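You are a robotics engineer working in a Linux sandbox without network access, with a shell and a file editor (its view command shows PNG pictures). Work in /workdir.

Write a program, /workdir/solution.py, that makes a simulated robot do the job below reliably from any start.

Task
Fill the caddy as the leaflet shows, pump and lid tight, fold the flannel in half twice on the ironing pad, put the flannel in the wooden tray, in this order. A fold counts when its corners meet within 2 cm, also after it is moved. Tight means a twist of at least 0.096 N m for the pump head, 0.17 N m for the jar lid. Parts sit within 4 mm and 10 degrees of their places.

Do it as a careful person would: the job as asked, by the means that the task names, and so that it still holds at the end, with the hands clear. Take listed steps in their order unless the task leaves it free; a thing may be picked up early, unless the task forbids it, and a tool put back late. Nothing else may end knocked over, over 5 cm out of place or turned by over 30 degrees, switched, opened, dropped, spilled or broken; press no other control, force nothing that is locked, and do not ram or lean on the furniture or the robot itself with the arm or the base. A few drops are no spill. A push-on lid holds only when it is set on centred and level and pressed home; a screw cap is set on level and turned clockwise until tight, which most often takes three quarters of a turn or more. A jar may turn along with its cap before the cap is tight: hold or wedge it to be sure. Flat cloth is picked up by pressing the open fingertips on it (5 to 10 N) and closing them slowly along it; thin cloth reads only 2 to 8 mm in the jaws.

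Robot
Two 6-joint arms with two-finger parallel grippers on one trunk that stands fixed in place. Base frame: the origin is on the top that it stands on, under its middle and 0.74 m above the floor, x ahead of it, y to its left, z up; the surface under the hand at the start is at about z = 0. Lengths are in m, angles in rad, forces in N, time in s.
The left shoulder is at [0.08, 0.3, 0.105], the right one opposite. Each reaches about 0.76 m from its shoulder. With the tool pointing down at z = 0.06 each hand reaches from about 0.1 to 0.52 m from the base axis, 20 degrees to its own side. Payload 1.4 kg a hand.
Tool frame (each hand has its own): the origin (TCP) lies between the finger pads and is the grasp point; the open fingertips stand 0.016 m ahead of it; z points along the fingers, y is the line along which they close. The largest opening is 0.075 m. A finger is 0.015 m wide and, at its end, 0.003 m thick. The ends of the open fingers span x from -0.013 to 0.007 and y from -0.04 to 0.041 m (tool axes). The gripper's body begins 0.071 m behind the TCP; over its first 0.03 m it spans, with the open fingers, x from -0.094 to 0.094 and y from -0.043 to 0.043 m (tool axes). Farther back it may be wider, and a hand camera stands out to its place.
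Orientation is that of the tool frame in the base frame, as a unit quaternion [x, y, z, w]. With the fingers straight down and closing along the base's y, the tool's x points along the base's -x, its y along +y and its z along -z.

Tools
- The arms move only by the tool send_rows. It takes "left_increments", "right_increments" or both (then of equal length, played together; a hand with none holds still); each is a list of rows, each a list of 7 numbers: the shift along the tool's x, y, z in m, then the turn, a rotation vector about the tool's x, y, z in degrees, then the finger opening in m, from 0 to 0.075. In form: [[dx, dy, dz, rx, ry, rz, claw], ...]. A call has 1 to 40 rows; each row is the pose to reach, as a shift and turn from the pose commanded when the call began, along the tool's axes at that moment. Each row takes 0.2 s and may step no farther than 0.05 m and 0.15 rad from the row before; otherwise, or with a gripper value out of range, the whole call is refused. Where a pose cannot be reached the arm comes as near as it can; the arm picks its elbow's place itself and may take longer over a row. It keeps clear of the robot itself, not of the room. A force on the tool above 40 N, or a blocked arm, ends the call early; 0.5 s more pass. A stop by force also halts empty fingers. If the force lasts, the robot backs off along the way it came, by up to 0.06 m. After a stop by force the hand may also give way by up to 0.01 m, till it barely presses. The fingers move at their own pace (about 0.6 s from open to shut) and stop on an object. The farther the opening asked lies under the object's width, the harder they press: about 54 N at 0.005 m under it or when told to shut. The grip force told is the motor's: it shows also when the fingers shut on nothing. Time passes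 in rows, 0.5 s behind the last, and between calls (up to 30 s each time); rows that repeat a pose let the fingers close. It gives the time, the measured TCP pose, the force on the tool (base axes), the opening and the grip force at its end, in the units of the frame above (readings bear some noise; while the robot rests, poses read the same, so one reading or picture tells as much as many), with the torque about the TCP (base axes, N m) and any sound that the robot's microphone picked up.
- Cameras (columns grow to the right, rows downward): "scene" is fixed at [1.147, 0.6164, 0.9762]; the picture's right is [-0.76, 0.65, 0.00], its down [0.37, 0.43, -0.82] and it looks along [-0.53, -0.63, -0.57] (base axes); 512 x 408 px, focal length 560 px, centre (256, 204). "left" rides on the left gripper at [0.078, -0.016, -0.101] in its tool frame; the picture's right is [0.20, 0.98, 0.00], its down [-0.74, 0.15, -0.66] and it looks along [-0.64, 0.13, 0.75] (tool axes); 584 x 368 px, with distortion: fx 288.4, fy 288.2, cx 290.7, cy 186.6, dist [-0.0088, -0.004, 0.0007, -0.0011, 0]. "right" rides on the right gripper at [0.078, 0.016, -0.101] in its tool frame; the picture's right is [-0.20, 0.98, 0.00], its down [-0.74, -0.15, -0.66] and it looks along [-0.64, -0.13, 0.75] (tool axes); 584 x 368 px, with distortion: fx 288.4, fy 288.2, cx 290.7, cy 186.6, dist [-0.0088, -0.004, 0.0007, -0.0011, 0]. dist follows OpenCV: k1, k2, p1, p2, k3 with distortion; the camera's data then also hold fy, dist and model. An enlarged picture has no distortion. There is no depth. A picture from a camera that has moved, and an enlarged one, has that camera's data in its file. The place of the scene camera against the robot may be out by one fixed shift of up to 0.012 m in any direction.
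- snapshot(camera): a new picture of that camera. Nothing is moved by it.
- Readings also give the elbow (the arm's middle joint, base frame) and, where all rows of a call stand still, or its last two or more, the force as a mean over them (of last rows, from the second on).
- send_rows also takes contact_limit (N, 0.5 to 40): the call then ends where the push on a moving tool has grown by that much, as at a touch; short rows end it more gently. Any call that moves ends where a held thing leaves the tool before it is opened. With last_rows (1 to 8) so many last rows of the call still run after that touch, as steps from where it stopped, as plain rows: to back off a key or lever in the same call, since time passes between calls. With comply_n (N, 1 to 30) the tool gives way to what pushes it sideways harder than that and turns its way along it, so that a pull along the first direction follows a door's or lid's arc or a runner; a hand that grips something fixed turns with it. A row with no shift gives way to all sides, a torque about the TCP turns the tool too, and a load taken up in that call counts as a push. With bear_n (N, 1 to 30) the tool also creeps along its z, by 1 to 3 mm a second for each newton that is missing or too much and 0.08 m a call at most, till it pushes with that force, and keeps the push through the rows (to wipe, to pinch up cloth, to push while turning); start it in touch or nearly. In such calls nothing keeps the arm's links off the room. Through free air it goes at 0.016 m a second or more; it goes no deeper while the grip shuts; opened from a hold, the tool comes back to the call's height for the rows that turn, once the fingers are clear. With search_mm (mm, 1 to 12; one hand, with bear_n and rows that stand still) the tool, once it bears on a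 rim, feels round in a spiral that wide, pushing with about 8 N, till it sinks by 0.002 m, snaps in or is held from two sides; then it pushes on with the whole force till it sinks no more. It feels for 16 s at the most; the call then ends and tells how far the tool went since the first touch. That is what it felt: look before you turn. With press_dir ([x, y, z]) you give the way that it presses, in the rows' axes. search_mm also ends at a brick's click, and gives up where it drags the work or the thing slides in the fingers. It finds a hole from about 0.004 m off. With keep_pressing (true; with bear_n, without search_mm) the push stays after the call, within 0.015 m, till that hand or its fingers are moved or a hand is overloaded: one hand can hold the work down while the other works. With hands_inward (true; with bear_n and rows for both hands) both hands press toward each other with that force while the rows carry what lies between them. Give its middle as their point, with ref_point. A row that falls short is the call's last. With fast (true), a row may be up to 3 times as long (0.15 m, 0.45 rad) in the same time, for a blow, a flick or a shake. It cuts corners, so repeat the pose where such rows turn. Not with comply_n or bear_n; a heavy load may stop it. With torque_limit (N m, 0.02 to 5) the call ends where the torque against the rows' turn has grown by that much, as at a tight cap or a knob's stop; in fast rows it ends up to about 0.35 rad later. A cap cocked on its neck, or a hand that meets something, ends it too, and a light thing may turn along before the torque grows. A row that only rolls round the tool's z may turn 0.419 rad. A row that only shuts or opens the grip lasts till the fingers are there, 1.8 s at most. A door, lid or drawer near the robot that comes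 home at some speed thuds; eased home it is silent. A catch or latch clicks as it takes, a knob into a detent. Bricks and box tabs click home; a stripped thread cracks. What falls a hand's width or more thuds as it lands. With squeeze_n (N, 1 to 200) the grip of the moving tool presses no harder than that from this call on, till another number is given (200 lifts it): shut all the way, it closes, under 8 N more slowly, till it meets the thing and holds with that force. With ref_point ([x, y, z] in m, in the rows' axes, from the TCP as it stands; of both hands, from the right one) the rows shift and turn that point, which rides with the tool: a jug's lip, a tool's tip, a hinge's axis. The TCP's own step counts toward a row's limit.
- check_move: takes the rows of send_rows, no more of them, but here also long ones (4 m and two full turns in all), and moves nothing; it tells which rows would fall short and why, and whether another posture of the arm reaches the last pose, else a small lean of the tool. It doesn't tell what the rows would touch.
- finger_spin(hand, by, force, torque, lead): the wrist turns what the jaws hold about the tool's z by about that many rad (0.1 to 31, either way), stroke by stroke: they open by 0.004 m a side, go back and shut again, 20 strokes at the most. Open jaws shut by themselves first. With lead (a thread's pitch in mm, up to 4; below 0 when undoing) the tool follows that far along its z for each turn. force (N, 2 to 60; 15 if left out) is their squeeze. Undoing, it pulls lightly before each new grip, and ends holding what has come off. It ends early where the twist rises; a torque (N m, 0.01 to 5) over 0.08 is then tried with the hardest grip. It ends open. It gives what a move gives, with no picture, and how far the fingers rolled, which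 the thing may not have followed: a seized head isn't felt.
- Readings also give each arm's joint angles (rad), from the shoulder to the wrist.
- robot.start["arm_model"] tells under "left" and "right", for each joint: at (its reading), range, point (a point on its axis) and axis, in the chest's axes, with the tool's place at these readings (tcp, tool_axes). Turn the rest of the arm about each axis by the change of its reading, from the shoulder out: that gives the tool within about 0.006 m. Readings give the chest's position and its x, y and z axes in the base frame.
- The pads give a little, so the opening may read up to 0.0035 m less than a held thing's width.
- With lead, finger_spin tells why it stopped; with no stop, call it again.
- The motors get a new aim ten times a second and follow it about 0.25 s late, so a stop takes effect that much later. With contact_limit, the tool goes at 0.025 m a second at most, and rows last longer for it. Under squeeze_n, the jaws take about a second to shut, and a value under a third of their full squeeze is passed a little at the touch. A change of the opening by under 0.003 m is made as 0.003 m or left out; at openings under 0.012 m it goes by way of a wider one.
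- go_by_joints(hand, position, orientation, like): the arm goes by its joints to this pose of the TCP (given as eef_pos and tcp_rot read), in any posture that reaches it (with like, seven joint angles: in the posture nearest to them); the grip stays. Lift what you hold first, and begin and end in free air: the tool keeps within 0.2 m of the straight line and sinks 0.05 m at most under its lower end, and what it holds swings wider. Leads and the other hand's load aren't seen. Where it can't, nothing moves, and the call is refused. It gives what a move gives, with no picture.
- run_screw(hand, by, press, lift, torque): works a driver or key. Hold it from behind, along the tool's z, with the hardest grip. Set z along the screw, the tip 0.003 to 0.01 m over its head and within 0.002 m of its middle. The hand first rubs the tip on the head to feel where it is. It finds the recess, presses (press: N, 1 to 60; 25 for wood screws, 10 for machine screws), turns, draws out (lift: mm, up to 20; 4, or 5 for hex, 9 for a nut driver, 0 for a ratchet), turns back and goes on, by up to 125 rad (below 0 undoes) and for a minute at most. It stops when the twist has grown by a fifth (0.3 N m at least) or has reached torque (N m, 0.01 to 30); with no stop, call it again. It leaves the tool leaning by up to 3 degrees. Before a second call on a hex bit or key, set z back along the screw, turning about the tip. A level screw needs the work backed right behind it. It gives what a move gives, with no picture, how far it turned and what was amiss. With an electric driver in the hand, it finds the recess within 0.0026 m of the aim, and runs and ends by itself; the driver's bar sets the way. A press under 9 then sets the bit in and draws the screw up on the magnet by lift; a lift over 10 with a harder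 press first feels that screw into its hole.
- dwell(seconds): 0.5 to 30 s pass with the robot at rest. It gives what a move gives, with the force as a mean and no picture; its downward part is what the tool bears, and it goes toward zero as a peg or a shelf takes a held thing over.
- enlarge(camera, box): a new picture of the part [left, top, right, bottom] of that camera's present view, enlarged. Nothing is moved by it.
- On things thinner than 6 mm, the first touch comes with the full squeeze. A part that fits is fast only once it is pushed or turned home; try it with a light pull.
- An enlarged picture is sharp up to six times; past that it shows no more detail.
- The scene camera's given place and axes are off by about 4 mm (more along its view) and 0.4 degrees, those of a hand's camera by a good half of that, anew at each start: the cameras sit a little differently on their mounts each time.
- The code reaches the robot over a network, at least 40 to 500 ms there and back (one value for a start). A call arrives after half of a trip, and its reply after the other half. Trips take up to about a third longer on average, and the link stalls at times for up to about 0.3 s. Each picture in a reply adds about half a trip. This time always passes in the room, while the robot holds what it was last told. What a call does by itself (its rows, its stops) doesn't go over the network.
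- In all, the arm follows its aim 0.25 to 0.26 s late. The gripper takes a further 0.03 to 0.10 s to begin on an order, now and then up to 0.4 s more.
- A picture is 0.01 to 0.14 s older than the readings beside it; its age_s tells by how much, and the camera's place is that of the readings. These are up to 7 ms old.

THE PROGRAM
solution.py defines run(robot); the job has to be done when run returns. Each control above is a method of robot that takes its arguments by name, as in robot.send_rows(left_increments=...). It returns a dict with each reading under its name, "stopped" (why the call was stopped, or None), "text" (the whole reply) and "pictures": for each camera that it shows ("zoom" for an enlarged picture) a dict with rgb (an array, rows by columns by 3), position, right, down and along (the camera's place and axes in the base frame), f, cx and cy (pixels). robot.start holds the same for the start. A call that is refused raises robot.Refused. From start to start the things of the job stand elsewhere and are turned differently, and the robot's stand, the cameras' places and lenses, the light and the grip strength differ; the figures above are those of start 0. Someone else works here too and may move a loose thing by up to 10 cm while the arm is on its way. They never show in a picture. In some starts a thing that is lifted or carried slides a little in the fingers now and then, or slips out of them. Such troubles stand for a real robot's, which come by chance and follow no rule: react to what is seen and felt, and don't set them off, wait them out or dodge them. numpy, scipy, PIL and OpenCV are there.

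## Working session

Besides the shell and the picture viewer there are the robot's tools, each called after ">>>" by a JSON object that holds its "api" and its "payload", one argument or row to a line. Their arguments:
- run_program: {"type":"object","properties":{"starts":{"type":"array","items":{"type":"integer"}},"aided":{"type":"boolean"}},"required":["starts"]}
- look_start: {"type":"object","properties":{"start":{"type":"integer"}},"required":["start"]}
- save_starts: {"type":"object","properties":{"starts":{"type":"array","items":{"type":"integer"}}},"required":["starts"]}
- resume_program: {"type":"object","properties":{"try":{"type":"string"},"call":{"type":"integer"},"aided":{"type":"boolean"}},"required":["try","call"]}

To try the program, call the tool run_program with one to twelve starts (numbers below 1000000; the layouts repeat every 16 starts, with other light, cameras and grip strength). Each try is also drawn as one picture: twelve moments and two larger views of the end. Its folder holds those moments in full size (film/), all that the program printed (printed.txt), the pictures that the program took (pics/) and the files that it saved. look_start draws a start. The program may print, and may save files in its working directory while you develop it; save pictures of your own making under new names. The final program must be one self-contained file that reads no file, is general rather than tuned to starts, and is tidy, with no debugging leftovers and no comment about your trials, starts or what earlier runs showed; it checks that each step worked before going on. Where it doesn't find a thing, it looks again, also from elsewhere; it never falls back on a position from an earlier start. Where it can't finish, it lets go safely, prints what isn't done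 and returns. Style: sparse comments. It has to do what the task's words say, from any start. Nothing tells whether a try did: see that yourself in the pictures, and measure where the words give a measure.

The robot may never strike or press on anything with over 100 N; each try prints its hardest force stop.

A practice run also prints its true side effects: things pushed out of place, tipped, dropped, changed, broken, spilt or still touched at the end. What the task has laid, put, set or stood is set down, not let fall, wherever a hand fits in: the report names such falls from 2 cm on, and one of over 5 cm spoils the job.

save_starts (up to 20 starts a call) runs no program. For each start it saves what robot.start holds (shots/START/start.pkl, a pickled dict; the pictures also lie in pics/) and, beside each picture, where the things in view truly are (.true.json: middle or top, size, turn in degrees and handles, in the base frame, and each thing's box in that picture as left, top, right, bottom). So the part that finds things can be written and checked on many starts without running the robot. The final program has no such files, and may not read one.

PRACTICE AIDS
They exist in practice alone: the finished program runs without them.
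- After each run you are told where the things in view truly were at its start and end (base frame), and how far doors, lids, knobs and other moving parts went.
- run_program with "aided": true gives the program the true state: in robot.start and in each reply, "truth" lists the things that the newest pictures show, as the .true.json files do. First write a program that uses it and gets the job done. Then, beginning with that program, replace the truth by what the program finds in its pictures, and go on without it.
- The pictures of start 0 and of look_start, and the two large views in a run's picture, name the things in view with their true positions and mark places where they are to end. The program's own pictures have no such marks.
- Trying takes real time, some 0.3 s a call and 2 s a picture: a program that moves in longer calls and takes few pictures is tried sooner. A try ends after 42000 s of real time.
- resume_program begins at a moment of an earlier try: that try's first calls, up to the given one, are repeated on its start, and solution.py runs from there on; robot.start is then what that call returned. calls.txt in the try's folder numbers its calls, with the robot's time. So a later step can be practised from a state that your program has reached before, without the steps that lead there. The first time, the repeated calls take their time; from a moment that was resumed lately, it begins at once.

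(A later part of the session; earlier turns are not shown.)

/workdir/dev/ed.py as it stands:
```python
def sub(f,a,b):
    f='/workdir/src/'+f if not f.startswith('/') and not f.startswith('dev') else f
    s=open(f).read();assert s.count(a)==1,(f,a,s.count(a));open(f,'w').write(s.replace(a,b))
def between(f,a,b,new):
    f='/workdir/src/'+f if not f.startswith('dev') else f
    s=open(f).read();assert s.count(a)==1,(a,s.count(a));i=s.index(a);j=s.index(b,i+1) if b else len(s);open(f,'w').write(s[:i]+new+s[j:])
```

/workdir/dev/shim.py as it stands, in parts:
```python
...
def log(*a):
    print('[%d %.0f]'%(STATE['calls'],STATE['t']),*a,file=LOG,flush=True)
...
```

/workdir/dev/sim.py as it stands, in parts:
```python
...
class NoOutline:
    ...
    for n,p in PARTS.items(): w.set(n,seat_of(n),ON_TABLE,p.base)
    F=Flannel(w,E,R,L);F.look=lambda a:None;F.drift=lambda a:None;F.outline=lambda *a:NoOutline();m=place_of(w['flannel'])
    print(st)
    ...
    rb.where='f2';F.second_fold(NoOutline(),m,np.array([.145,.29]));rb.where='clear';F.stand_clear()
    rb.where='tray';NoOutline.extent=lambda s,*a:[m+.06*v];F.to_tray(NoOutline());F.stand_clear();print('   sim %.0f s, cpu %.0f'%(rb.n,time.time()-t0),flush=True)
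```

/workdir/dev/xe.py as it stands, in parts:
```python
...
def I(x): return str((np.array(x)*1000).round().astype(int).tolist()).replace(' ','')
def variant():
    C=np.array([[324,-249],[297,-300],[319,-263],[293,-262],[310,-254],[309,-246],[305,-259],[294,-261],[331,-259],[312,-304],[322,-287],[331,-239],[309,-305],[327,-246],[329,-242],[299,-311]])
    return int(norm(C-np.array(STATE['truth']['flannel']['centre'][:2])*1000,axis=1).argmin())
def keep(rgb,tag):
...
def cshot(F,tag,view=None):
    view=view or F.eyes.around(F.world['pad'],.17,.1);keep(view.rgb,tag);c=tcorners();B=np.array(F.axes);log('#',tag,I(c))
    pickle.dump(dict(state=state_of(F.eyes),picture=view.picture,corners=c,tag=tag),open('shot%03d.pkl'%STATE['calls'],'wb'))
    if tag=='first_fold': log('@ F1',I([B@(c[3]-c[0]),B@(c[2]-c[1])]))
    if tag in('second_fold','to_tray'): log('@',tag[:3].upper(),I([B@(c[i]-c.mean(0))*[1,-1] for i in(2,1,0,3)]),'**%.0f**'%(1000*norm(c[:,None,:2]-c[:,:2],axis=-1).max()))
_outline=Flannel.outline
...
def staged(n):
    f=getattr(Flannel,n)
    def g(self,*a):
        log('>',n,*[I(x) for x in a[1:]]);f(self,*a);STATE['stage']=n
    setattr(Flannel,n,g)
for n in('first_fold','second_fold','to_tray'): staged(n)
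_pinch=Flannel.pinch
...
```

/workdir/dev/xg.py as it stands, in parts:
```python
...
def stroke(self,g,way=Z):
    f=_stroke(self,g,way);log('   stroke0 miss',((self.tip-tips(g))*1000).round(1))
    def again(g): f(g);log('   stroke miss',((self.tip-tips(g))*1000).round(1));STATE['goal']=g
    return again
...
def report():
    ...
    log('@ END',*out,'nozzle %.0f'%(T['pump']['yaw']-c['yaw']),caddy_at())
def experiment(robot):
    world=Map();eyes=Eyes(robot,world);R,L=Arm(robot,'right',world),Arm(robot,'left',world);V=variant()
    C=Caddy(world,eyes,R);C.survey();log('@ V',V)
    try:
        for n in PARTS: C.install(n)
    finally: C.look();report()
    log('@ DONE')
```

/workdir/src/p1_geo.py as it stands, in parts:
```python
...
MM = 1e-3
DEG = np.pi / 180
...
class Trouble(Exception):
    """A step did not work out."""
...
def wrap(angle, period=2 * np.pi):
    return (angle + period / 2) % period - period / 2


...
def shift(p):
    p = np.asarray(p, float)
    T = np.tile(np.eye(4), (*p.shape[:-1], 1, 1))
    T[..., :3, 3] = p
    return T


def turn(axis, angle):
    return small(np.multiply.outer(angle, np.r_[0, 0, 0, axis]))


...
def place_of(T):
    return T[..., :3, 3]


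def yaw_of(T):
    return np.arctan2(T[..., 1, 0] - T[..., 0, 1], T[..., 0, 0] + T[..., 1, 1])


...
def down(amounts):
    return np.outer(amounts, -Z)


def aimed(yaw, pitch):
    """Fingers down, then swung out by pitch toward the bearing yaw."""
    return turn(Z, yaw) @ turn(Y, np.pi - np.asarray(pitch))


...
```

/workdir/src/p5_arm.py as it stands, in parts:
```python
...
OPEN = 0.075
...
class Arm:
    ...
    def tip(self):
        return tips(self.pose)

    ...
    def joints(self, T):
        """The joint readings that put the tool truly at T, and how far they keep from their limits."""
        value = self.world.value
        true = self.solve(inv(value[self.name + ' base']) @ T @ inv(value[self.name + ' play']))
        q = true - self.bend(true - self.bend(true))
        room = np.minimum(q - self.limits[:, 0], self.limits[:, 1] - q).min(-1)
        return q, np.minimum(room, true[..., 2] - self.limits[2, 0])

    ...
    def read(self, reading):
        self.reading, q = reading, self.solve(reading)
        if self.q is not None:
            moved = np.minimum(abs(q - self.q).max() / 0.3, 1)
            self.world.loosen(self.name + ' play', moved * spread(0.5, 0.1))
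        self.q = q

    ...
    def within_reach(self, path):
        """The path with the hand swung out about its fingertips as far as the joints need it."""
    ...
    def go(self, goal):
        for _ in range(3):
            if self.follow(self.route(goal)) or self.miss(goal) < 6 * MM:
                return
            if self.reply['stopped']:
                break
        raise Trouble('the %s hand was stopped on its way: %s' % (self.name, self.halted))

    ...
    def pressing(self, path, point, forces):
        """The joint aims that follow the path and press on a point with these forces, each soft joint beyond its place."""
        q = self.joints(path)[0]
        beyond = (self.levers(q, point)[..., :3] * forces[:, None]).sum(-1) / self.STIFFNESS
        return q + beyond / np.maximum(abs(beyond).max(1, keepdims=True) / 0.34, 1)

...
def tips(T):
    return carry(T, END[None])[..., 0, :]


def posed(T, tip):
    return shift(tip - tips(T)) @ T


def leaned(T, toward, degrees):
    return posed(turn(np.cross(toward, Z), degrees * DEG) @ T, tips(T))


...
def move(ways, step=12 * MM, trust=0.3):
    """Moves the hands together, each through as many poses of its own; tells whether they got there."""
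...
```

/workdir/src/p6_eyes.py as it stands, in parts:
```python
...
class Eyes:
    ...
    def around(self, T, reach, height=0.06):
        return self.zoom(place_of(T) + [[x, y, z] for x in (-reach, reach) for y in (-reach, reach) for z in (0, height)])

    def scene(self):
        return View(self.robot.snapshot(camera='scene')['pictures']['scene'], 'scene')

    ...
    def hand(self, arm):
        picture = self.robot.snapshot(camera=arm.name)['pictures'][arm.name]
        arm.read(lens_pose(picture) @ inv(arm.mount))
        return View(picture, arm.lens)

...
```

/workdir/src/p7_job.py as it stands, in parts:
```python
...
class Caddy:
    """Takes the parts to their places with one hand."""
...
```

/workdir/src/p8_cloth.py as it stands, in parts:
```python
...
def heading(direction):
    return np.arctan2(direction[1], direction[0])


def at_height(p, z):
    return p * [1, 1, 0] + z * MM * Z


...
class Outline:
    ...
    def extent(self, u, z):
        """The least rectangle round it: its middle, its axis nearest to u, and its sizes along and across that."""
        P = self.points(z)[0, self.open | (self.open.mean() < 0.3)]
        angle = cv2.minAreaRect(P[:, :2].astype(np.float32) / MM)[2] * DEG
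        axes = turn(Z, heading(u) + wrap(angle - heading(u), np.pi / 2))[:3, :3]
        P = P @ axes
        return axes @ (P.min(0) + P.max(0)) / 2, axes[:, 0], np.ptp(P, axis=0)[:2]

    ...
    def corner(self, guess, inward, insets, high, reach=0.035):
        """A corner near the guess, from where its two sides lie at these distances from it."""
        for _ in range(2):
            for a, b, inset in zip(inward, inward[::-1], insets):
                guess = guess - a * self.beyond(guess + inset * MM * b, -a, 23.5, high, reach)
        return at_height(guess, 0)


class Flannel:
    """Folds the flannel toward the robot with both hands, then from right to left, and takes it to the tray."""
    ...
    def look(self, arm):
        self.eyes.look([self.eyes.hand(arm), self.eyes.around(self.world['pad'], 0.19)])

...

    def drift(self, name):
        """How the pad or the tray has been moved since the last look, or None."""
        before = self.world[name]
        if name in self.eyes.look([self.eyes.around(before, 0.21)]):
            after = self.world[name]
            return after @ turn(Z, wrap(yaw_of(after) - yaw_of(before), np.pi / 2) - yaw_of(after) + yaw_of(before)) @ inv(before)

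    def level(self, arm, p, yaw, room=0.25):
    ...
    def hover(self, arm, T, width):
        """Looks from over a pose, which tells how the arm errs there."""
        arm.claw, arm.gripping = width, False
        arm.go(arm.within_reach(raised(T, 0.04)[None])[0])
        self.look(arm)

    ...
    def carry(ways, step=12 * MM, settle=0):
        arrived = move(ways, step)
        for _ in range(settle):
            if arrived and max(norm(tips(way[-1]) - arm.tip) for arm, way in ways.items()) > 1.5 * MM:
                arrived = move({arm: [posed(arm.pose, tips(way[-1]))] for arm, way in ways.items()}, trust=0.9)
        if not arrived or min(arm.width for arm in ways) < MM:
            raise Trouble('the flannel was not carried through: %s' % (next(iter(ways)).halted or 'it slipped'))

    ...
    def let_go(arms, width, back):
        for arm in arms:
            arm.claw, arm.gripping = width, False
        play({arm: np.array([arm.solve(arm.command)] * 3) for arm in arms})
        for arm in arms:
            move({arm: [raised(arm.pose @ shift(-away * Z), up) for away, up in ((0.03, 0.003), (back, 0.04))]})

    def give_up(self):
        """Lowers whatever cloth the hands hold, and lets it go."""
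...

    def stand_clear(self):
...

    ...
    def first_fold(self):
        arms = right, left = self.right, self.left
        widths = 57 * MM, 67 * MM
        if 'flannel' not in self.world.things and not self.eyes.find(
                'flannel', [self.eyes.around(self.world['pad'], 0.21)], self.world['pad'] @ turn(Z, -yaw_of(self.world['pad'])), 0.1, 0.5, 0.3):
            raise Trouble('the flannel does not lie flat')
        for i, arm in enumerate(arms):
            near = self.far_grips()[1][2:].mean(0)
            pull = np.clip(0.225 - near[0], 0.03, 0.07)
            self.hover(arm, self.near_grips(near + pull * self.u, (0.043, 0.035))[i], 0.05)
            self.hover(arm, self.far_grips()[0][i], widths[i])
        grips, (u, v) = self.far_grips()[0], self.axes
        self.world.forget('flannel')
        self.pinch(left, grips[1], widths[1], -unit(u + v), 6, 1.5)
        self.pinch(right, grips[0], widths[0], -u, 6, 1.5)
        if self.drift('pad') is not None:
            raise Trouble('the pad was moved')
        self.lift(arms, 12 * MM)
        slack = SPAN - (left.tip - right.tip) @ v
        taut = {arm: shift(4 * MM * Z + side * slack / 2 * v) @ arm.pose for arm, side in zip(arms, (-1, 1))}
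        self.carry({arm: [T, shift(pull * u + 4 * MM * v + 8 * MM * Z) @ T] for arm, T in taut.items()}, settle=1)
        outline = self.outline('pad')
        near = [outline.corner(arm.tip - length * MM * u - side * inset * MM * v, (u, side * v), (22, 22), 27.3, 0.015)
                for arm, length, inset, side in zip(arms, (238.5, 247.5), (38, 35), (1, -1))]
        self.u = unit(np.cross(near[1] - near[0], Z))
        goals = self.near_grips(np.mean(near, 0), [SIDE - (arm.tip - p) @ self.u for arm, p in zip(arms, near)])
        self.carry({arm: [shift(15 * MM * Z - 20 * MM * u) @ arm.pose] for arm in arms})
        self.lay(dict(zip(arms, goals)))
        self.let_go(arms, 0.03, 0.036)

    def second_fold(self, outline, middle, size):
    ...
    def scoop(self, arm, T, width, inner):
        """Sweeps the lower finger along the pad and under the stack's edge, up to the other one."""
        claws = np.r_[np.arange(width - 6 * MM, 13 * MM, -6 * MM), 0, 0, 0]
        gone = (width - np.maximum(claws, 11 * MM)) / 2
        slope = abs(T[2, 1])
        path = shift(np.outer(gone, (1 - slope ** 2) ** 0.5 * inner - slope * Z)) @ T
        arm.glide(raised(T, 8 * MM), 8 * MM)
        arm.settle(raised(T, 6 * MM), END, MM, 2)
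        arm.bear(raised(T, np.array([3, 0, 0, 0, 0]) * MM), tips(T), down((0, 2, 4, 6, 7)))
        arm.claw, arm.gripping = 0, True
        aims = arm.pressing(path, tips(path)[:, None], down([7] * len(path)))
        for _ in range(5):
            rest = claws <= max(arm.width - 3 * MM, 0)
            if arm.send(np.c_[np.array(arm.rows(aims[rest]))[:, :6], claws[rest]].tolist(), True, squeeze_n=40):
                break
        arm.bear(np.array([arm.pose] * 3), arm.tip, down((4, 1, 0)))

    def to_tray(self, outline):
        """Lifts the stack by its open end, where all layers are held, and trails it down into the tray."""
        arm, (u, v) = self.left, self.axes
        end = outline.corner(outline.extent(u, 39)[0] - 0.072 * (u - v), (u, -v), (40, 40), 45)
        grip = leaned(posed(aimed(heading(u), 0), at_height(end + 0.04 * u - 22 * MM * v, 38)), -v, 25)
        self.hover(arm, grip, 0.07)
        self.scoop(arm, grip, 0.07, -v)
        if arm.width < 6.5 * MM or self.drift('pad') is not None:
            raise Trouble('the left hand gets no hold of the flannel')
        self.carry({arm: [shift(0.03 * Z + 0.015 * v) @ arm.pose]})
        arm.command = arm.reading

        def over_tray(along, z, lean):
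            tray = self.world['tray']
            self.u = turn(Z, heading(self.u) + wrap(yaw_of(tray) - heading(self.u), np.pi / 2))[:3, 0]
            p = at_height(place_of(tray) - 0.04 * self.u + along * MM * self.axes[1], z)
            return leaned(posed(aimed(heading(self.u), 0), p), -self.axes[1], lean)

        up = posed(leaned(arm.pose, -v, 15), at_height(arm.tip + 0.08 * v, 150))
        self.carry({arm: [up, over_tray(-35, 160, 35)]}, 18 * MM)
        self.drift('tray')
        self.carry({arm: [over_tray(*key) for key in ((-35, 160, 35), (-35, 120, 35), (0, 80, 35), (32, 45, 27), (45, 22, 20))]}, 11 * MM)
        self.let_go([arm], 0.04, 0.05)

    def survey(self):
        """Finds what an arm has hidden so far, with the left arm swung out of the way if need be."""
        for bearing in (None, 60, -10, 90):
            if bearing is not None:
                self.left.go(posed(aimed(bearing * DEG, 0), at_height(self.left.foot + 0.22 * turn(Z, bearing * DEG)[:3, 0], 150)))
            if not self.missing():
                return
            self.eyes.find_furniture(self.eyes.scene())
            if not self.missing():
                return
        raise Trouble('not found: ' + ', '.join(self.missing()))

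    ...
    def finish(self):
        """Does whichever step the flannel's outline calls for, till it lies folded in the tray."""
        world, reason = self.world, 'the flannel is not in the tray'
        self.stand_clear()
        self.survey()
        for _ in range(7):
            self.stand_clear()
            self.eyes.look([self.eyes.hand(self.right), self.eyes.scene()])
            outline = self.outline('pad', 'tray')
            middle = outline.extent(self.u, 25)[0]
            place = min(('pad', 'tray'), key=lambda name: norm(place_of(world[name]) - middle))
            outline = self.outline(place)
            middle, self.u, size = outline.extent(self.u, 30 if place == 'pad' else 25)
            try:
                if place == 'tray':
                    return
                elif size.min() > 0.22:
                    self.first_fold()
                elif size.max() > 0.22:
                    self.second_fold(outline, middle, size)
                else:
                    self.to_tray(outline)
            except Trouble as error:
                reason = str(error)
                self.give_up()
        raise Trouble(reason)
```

```bash
cd /workdir; cat > /tmp/e8.py <<'E'
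exec(open('/workdir/dev/ed.py').read())
C='p8_cloth.py'
sub('p5_arm.py',"            if self.reply['stopped']:\n                break","            if 'force' in self.halted:\n                break")
sub(C,'''        aims = arm.pressing(path, tips(path)[:, None], down([7] * len(path)))
''','''        aims = arm.pressing(path, tips(path)[:, None], down([7] * len(path)) + np.outer(np.minimum(gone / (6 * MM), 1), 3.5 * inner))
''')
between(C,'    def to_tray(','    def survey(','''    def tray_axes(self):
        tray = self.world['tray']
        self.u = turn(Z, heading(self.u) + wrap(yaw_of(tray) - heading(self.u), np.pi / 2))[:3, 0]
        return place_of(tray), *self.axes

    def to_tray(self, outline):
        """Lifts the stack by its open end, where all layers are held, and trails it down into the tray."""
        arm, (u, v) = self.left, self.axes
        end = outline.corner(outline.extent(u, 39)[0] - 0.072 * (u - v), (u, -v), (40, 40), 45)
        grips = np.array([leaned(posed(aimed(heading(u), 0), at_height(end + 0.042 * u - 27 * MM * v, 23 + 37.5 * np.sin(lean * DEG))), -v, lean)
                          for lean in range(22, 36)])
        grip = grips[np.minimum(arm.joints(shift(-0.035 * v) @ grips)[1], 0.15).argmax()]
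        self.hover(arm, grip, OPEN)
        self.scoop(arm, grip, OPEN, -v)
        if arm.width < 6.5 * MM or self.drift('pad', 0.025) is not None:
            raise Trouble('the left hand gets no hold of the flannel')
        self.carry({arm: [shift(0.03 * Z + 0.015 * v) @ arm.pose]})
        arm.command = arm.reading

        def over_tray(along, z, lean):
            middle, u, v = self.tray_axes()
            T = leaned(posed(aimed(heading(u), 0), at_height(middle - 0.028 * u + along * MM * v, z)), -v, lean)
            return posed(turn(Z, 6 * DEG) @ T, tips(T) + (along - 45) * MM * np.tan(-6 * DEG) * u)

        up = posed(leaned(arm.pose, -v, 15), at_height(arm.tip + 0.08 * v, 150))
        self.carry({arm: [up, over_tray(-35, 160, 35)]}, 18 * MM)
        self.drift('tray')
        self.carry({arm: [over_tray(*key) for key in ((-35, 160, 35), (-35, 120, 35), (0, 80, 35), (32, 45, 27), (45, 22, 20))]}, 11 * MM)
        self.let_go([arm], 0.04, 0.05)

    def square(self):
        """Pushes the stack by its fold against the tray's wall, which evens the layers at its open end."""
        arm = self.left

        def behind(along, z):
            middle, u, v = self.tray_axes()
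            T = leaned(posed(aimed(heading(u), 0), at_height(middle - 0.018 * u + along * MM * v, z)), -v, 8)
            return arm.within_reach(T[None])[0]

        arm.claw = 2 * MM
        for _ in range(3):
            arm.go(behind(-89, 55))
            if 'tray' not in self.eyes.look([self.eyes.hand(arm), self.eyes.around(self.world['tray'], 0.15)]):
                break
        arm.stroke(behind(-89, 36))(behind(-89, 9))
        along = -40 if arm.tip[2] < 16 * MM else -71
        if along > -71:
            move({arm: [behind(along, 9)]}, 6 * MM)
        move({arm: [behind(along - 18, arm.tip[2] / MM + 1), behind(along - 20, 65)]}, 8 * MM)

''')
sub(C,'''    def drift(self, name):
        """How the pad or the tray has been moved since the last look, or None."""
        before = self.world[name]
        if name in self.eyes.look([self.eyes.around(before, 0.21)]):
            after = self.world[name]
            return after @ turn(Z, wrap(yaw_of(after) - yaw_of(before), np.pi / 2) - yaw_of(after) + yaw_of(before)) @ inv(before)
''','''    def drift(self, name, least=4 * MM):
        """How the pad or the tray has been moved since the last look, or None."""
        before = self.world[name]
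        self.eyes.look([self.eyes.around(before, 0.21)])
        after = self.world[name]
        if norm(place_of(after) - place_of(before)) > least:
            return shift(place_of(after)) @ turn(Z, wrap(yaw_of(after) - yaw_of(before), np.pi / 2)) @ shift(-place_of(before))
''')
between(C,"        world, reason = self.world, 'the flannel is not in the tray'","        raise Trouble(reason)",'''        world, reason, squared = self.world, 'the flannel is not in the tray', False
        self.stand_clear()
        self.survey()
        for _ in range(8):
            try:
                self.stand_clear()
                self.eyes.look([self.eyes.hand(self.right), self.eyes.scene()])
                middle = self.outline('pad', 'tray').extent(self.u, 25)[0]
                place = min(('pad', 'tray'), key=lambda name: norm(place_of(world[name]) - middle))
                outline = self.outline(place)
                middle, self.u, size = outline.extent(self.u, 30 if place == 'pad' else 25)
                if place == 'tray' and squared:
                    if size.max() < 0.2 and norm(place_of(world['tray']) - middle * [1, 1, 0]) < 0.05:
                        return
                    reason = 'the flannel does not lie folded in the tray'
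                    break
                elif place == 'tray':
                    squared = True
                    self.square()
                elif size.min() > 0.22:
                    self.first_fold()
                elif size.max() > 0.22:
                    self.second_fold(outline, middle, size)
                else:
                    self.to_tray(outline)
            except Trouble as error:
                reason = str(error)
                self.give_up()
''')
s=open('/workdir/src/'+C).read().replace("self.drift('pad') is not None","self.drift('pad', 8 * MM) is not None");open('/workdir/src/'+C,'w').write(s)
sub('dev/xe.py',"for n in('first_fold','second_fold','to_tray'): staged(n)","for n in('first_fold','second_fold','to_tray','square'): staged(n)")
sub('dev/xe.py',"if tag in('second_fold','to_tray'):","if tag in('second_fold','to_tray','square'):")
sub('dev/xe.py',"def variant():\n","def variant():\n    if not STATE['truth']: return -1\n")
s=open('/workdir/dev/xg.py').read();s=s[:s.index('def experiment')]+'''_finish=Flannel.finish
def finish(self):
    report();STATE['stage']='flat';_finish(self);log('@ DONE')
Flannel.finish=finish
_ins=Caddy.install
def ins(self,n): _ins(self,n);log('@ T',n[:4],'%.0f'%STATE['t'])
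Caddy.install=ins
''';open('/workdir/dev/xg.py','w').write(s)
sub('../dev/sim.py',"F.drift=lambda a:None;","F.drift=lambda *a:None;E.look=lambda *a:[];E.hand=E.around=lambda *a:0;")
sub('../dev/sim.py',"F.to_tray(NoOutline());F.stand_clear();","F.to_tray(NoOutline());F.stand_clear();rb.where='sq';F.square();F.stand_clear();")
E
python /tmp/e8.py; f(){ timeout 500 python dev/sim.py $1 2>&1 | cut -c1-150 | awk '/^[0-9]/{printf " %s:",$0;next} /sim /{next} {printf " [%s %s r%s g%s %s]",$1,$2,$4,$6,$0~/Error|Trace/?$0:""}'; }; f 0,1,2,3,4,5,6,7 > /tmp/s1.txt & f 8,9,10,11,12,13,14,15 > /tmp/s2.txt; wait; cat /tmp/s1.txt /tmp/s2.txt;  dev/mk.sh dev/devutil.py dev/shim.py dev/xe.py dev/xg.py
```

```text
 0: 1: [left f1 r0.32 g2 ] [left f1 r0.80 g-2 ] 2: 3: 4: 5: 6: 7: 8: 9: [left f1 r0.34 g3 ] [left f1 r0.81 g1 ] 10: 11: 12: 13: 14: 15:
```

```bash
cd /workdir; ls runs | tail -5; wc -l solution.py src/*.py; cat dev/res.sh; cat dev/xg.py
```

```text
041_start87
041_start88
041_start91
041_start93
041_start94
  2385 solution.py
   116 src/p1_geo.py
   254 src/p2_shapes.py
   123 src/p3_view.py
   243 src/p4_map.py
   381 src/p5_arm.py
   228 src/p6_eyes.py
   434 src/p7_job.py
   359 src/p8_cloth.py
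    29 src/p9_run.py
  4552 total
#!/bin/bash
cd /workdir; date; for d in $(ls -d runs/$1_* | sort -t t -k3 -n); do echo "${d##*start} $(grep -E "@ ($2)|Trace|Error|Trouble" $d/log.txt | sed 's/^[^@]*@//' | tr '\n' ' ')"; done

def TT(): return {NAMES.get(n,'pump' if n=='pump head' else n):t for n,t in STATE['truth'].items()}
def dyaw(a,b): return TT()[a]['yaw']-TT()[b]['yaw'] if a in TT() else 0
def caddy_at(): return I(STATE['truth']['bamboo caddy']['centre'][:2])+'%.0f'%STATE['truth']['bamboo caddy']['yaw'] if STATE['truth'] else ''
_lower=Caddy.lower
def lower(self,part,target):
    name=self.arm.held;STATE['stirs']=0
    t=STATE['t'];ok=_lower(self,part,target);T=inv(target())@self.world[name]
    log('@ LOW',name[:4],'s%d'%STATE['stirs'],'ok' if ok else 'FAIL',I(T[:3,3]),'t%.0f'%(tilt_of(T)/DEG),caddy_at());return ok
Caddy.lower=lower
_stir=Caddy.stir
def stir(self,part,target,*a):
    STATE['stirs']=STATE.get('stirs',0)+1;_stir(self,part,target,*a);log('   stirred',(place_of(inv(target())@self.world[self.arm.held])*1000).round(1))
Caddy.stir=stir
_stroke=Arm.stroke
def stroke(self,g,way=Z):
    f=_stroke(self,g,way);log('   stroke0 miss',((self.tip-tips(g))*1000).round(1))
    def again(g): f(g);log('   stroke miss',((self.tip-tips(g))*1000).round(1));STATE['goal']=g
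    return again
Arm.stroke=stroke
_jaws=Arm.jaws
def jaws(self,claw,squeeze=None):
    a=self.tip;_jaws(self,claw,squeeze)
    if squeeze and 'goal' in STATE: log('@ GR',((a-tips(STATE['goal']))*1000).round(1),'%.1f'%((self.tip-tips(STATE['goal']))[2]*1000))
Arm.jaws=jaws
_twist=Caddy.twist
def twist(self,a,push):
    name=self.arm.held;d=dyaw(name,PARTS[name].base);r=_twist(self,a,push)
    log('@ TW',name,'%.0f N%.0f'%(a/DEG,push),r,'before %.0f'%(d%360),caddy_at());return r
Caddy.twist=twist
def report():
    T=TT()
    if not T: return
    c=T['caddy'];C=shift(np.array(c['centre'])*[1,1,0])@turn(Z,np.radians(c['yaw']-90));out=[]
    for n,p in PARTS.items():
        root=n
        while PARTS[root].base!='caddy': root=PARTS[root].base
        if n in T: out.append('%s%s'%(n[:3],I(np.r_[(carry(inv(C),np.array([T[n]['centre']]))[0]-np.array(PARTS[root].seat)*MM)[:2],T[n]['foot_top_z'][1]])))
    log('@ END',*out,'nozzle %.0f'%(T['pump']['yaw']-c['yaw']),caddy_at())
_finish=Flannel.finish
def finish(self):
    report();STATE['stage']='flat';_finish(self);log('@ DONE')
Flannel.finish=finish
_ins=Caddy.install
def ins(self,n): _ins(self,n);log('@ T',n[:4],'%.0f'%STATE['t'])
Caddy.install=ins
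```

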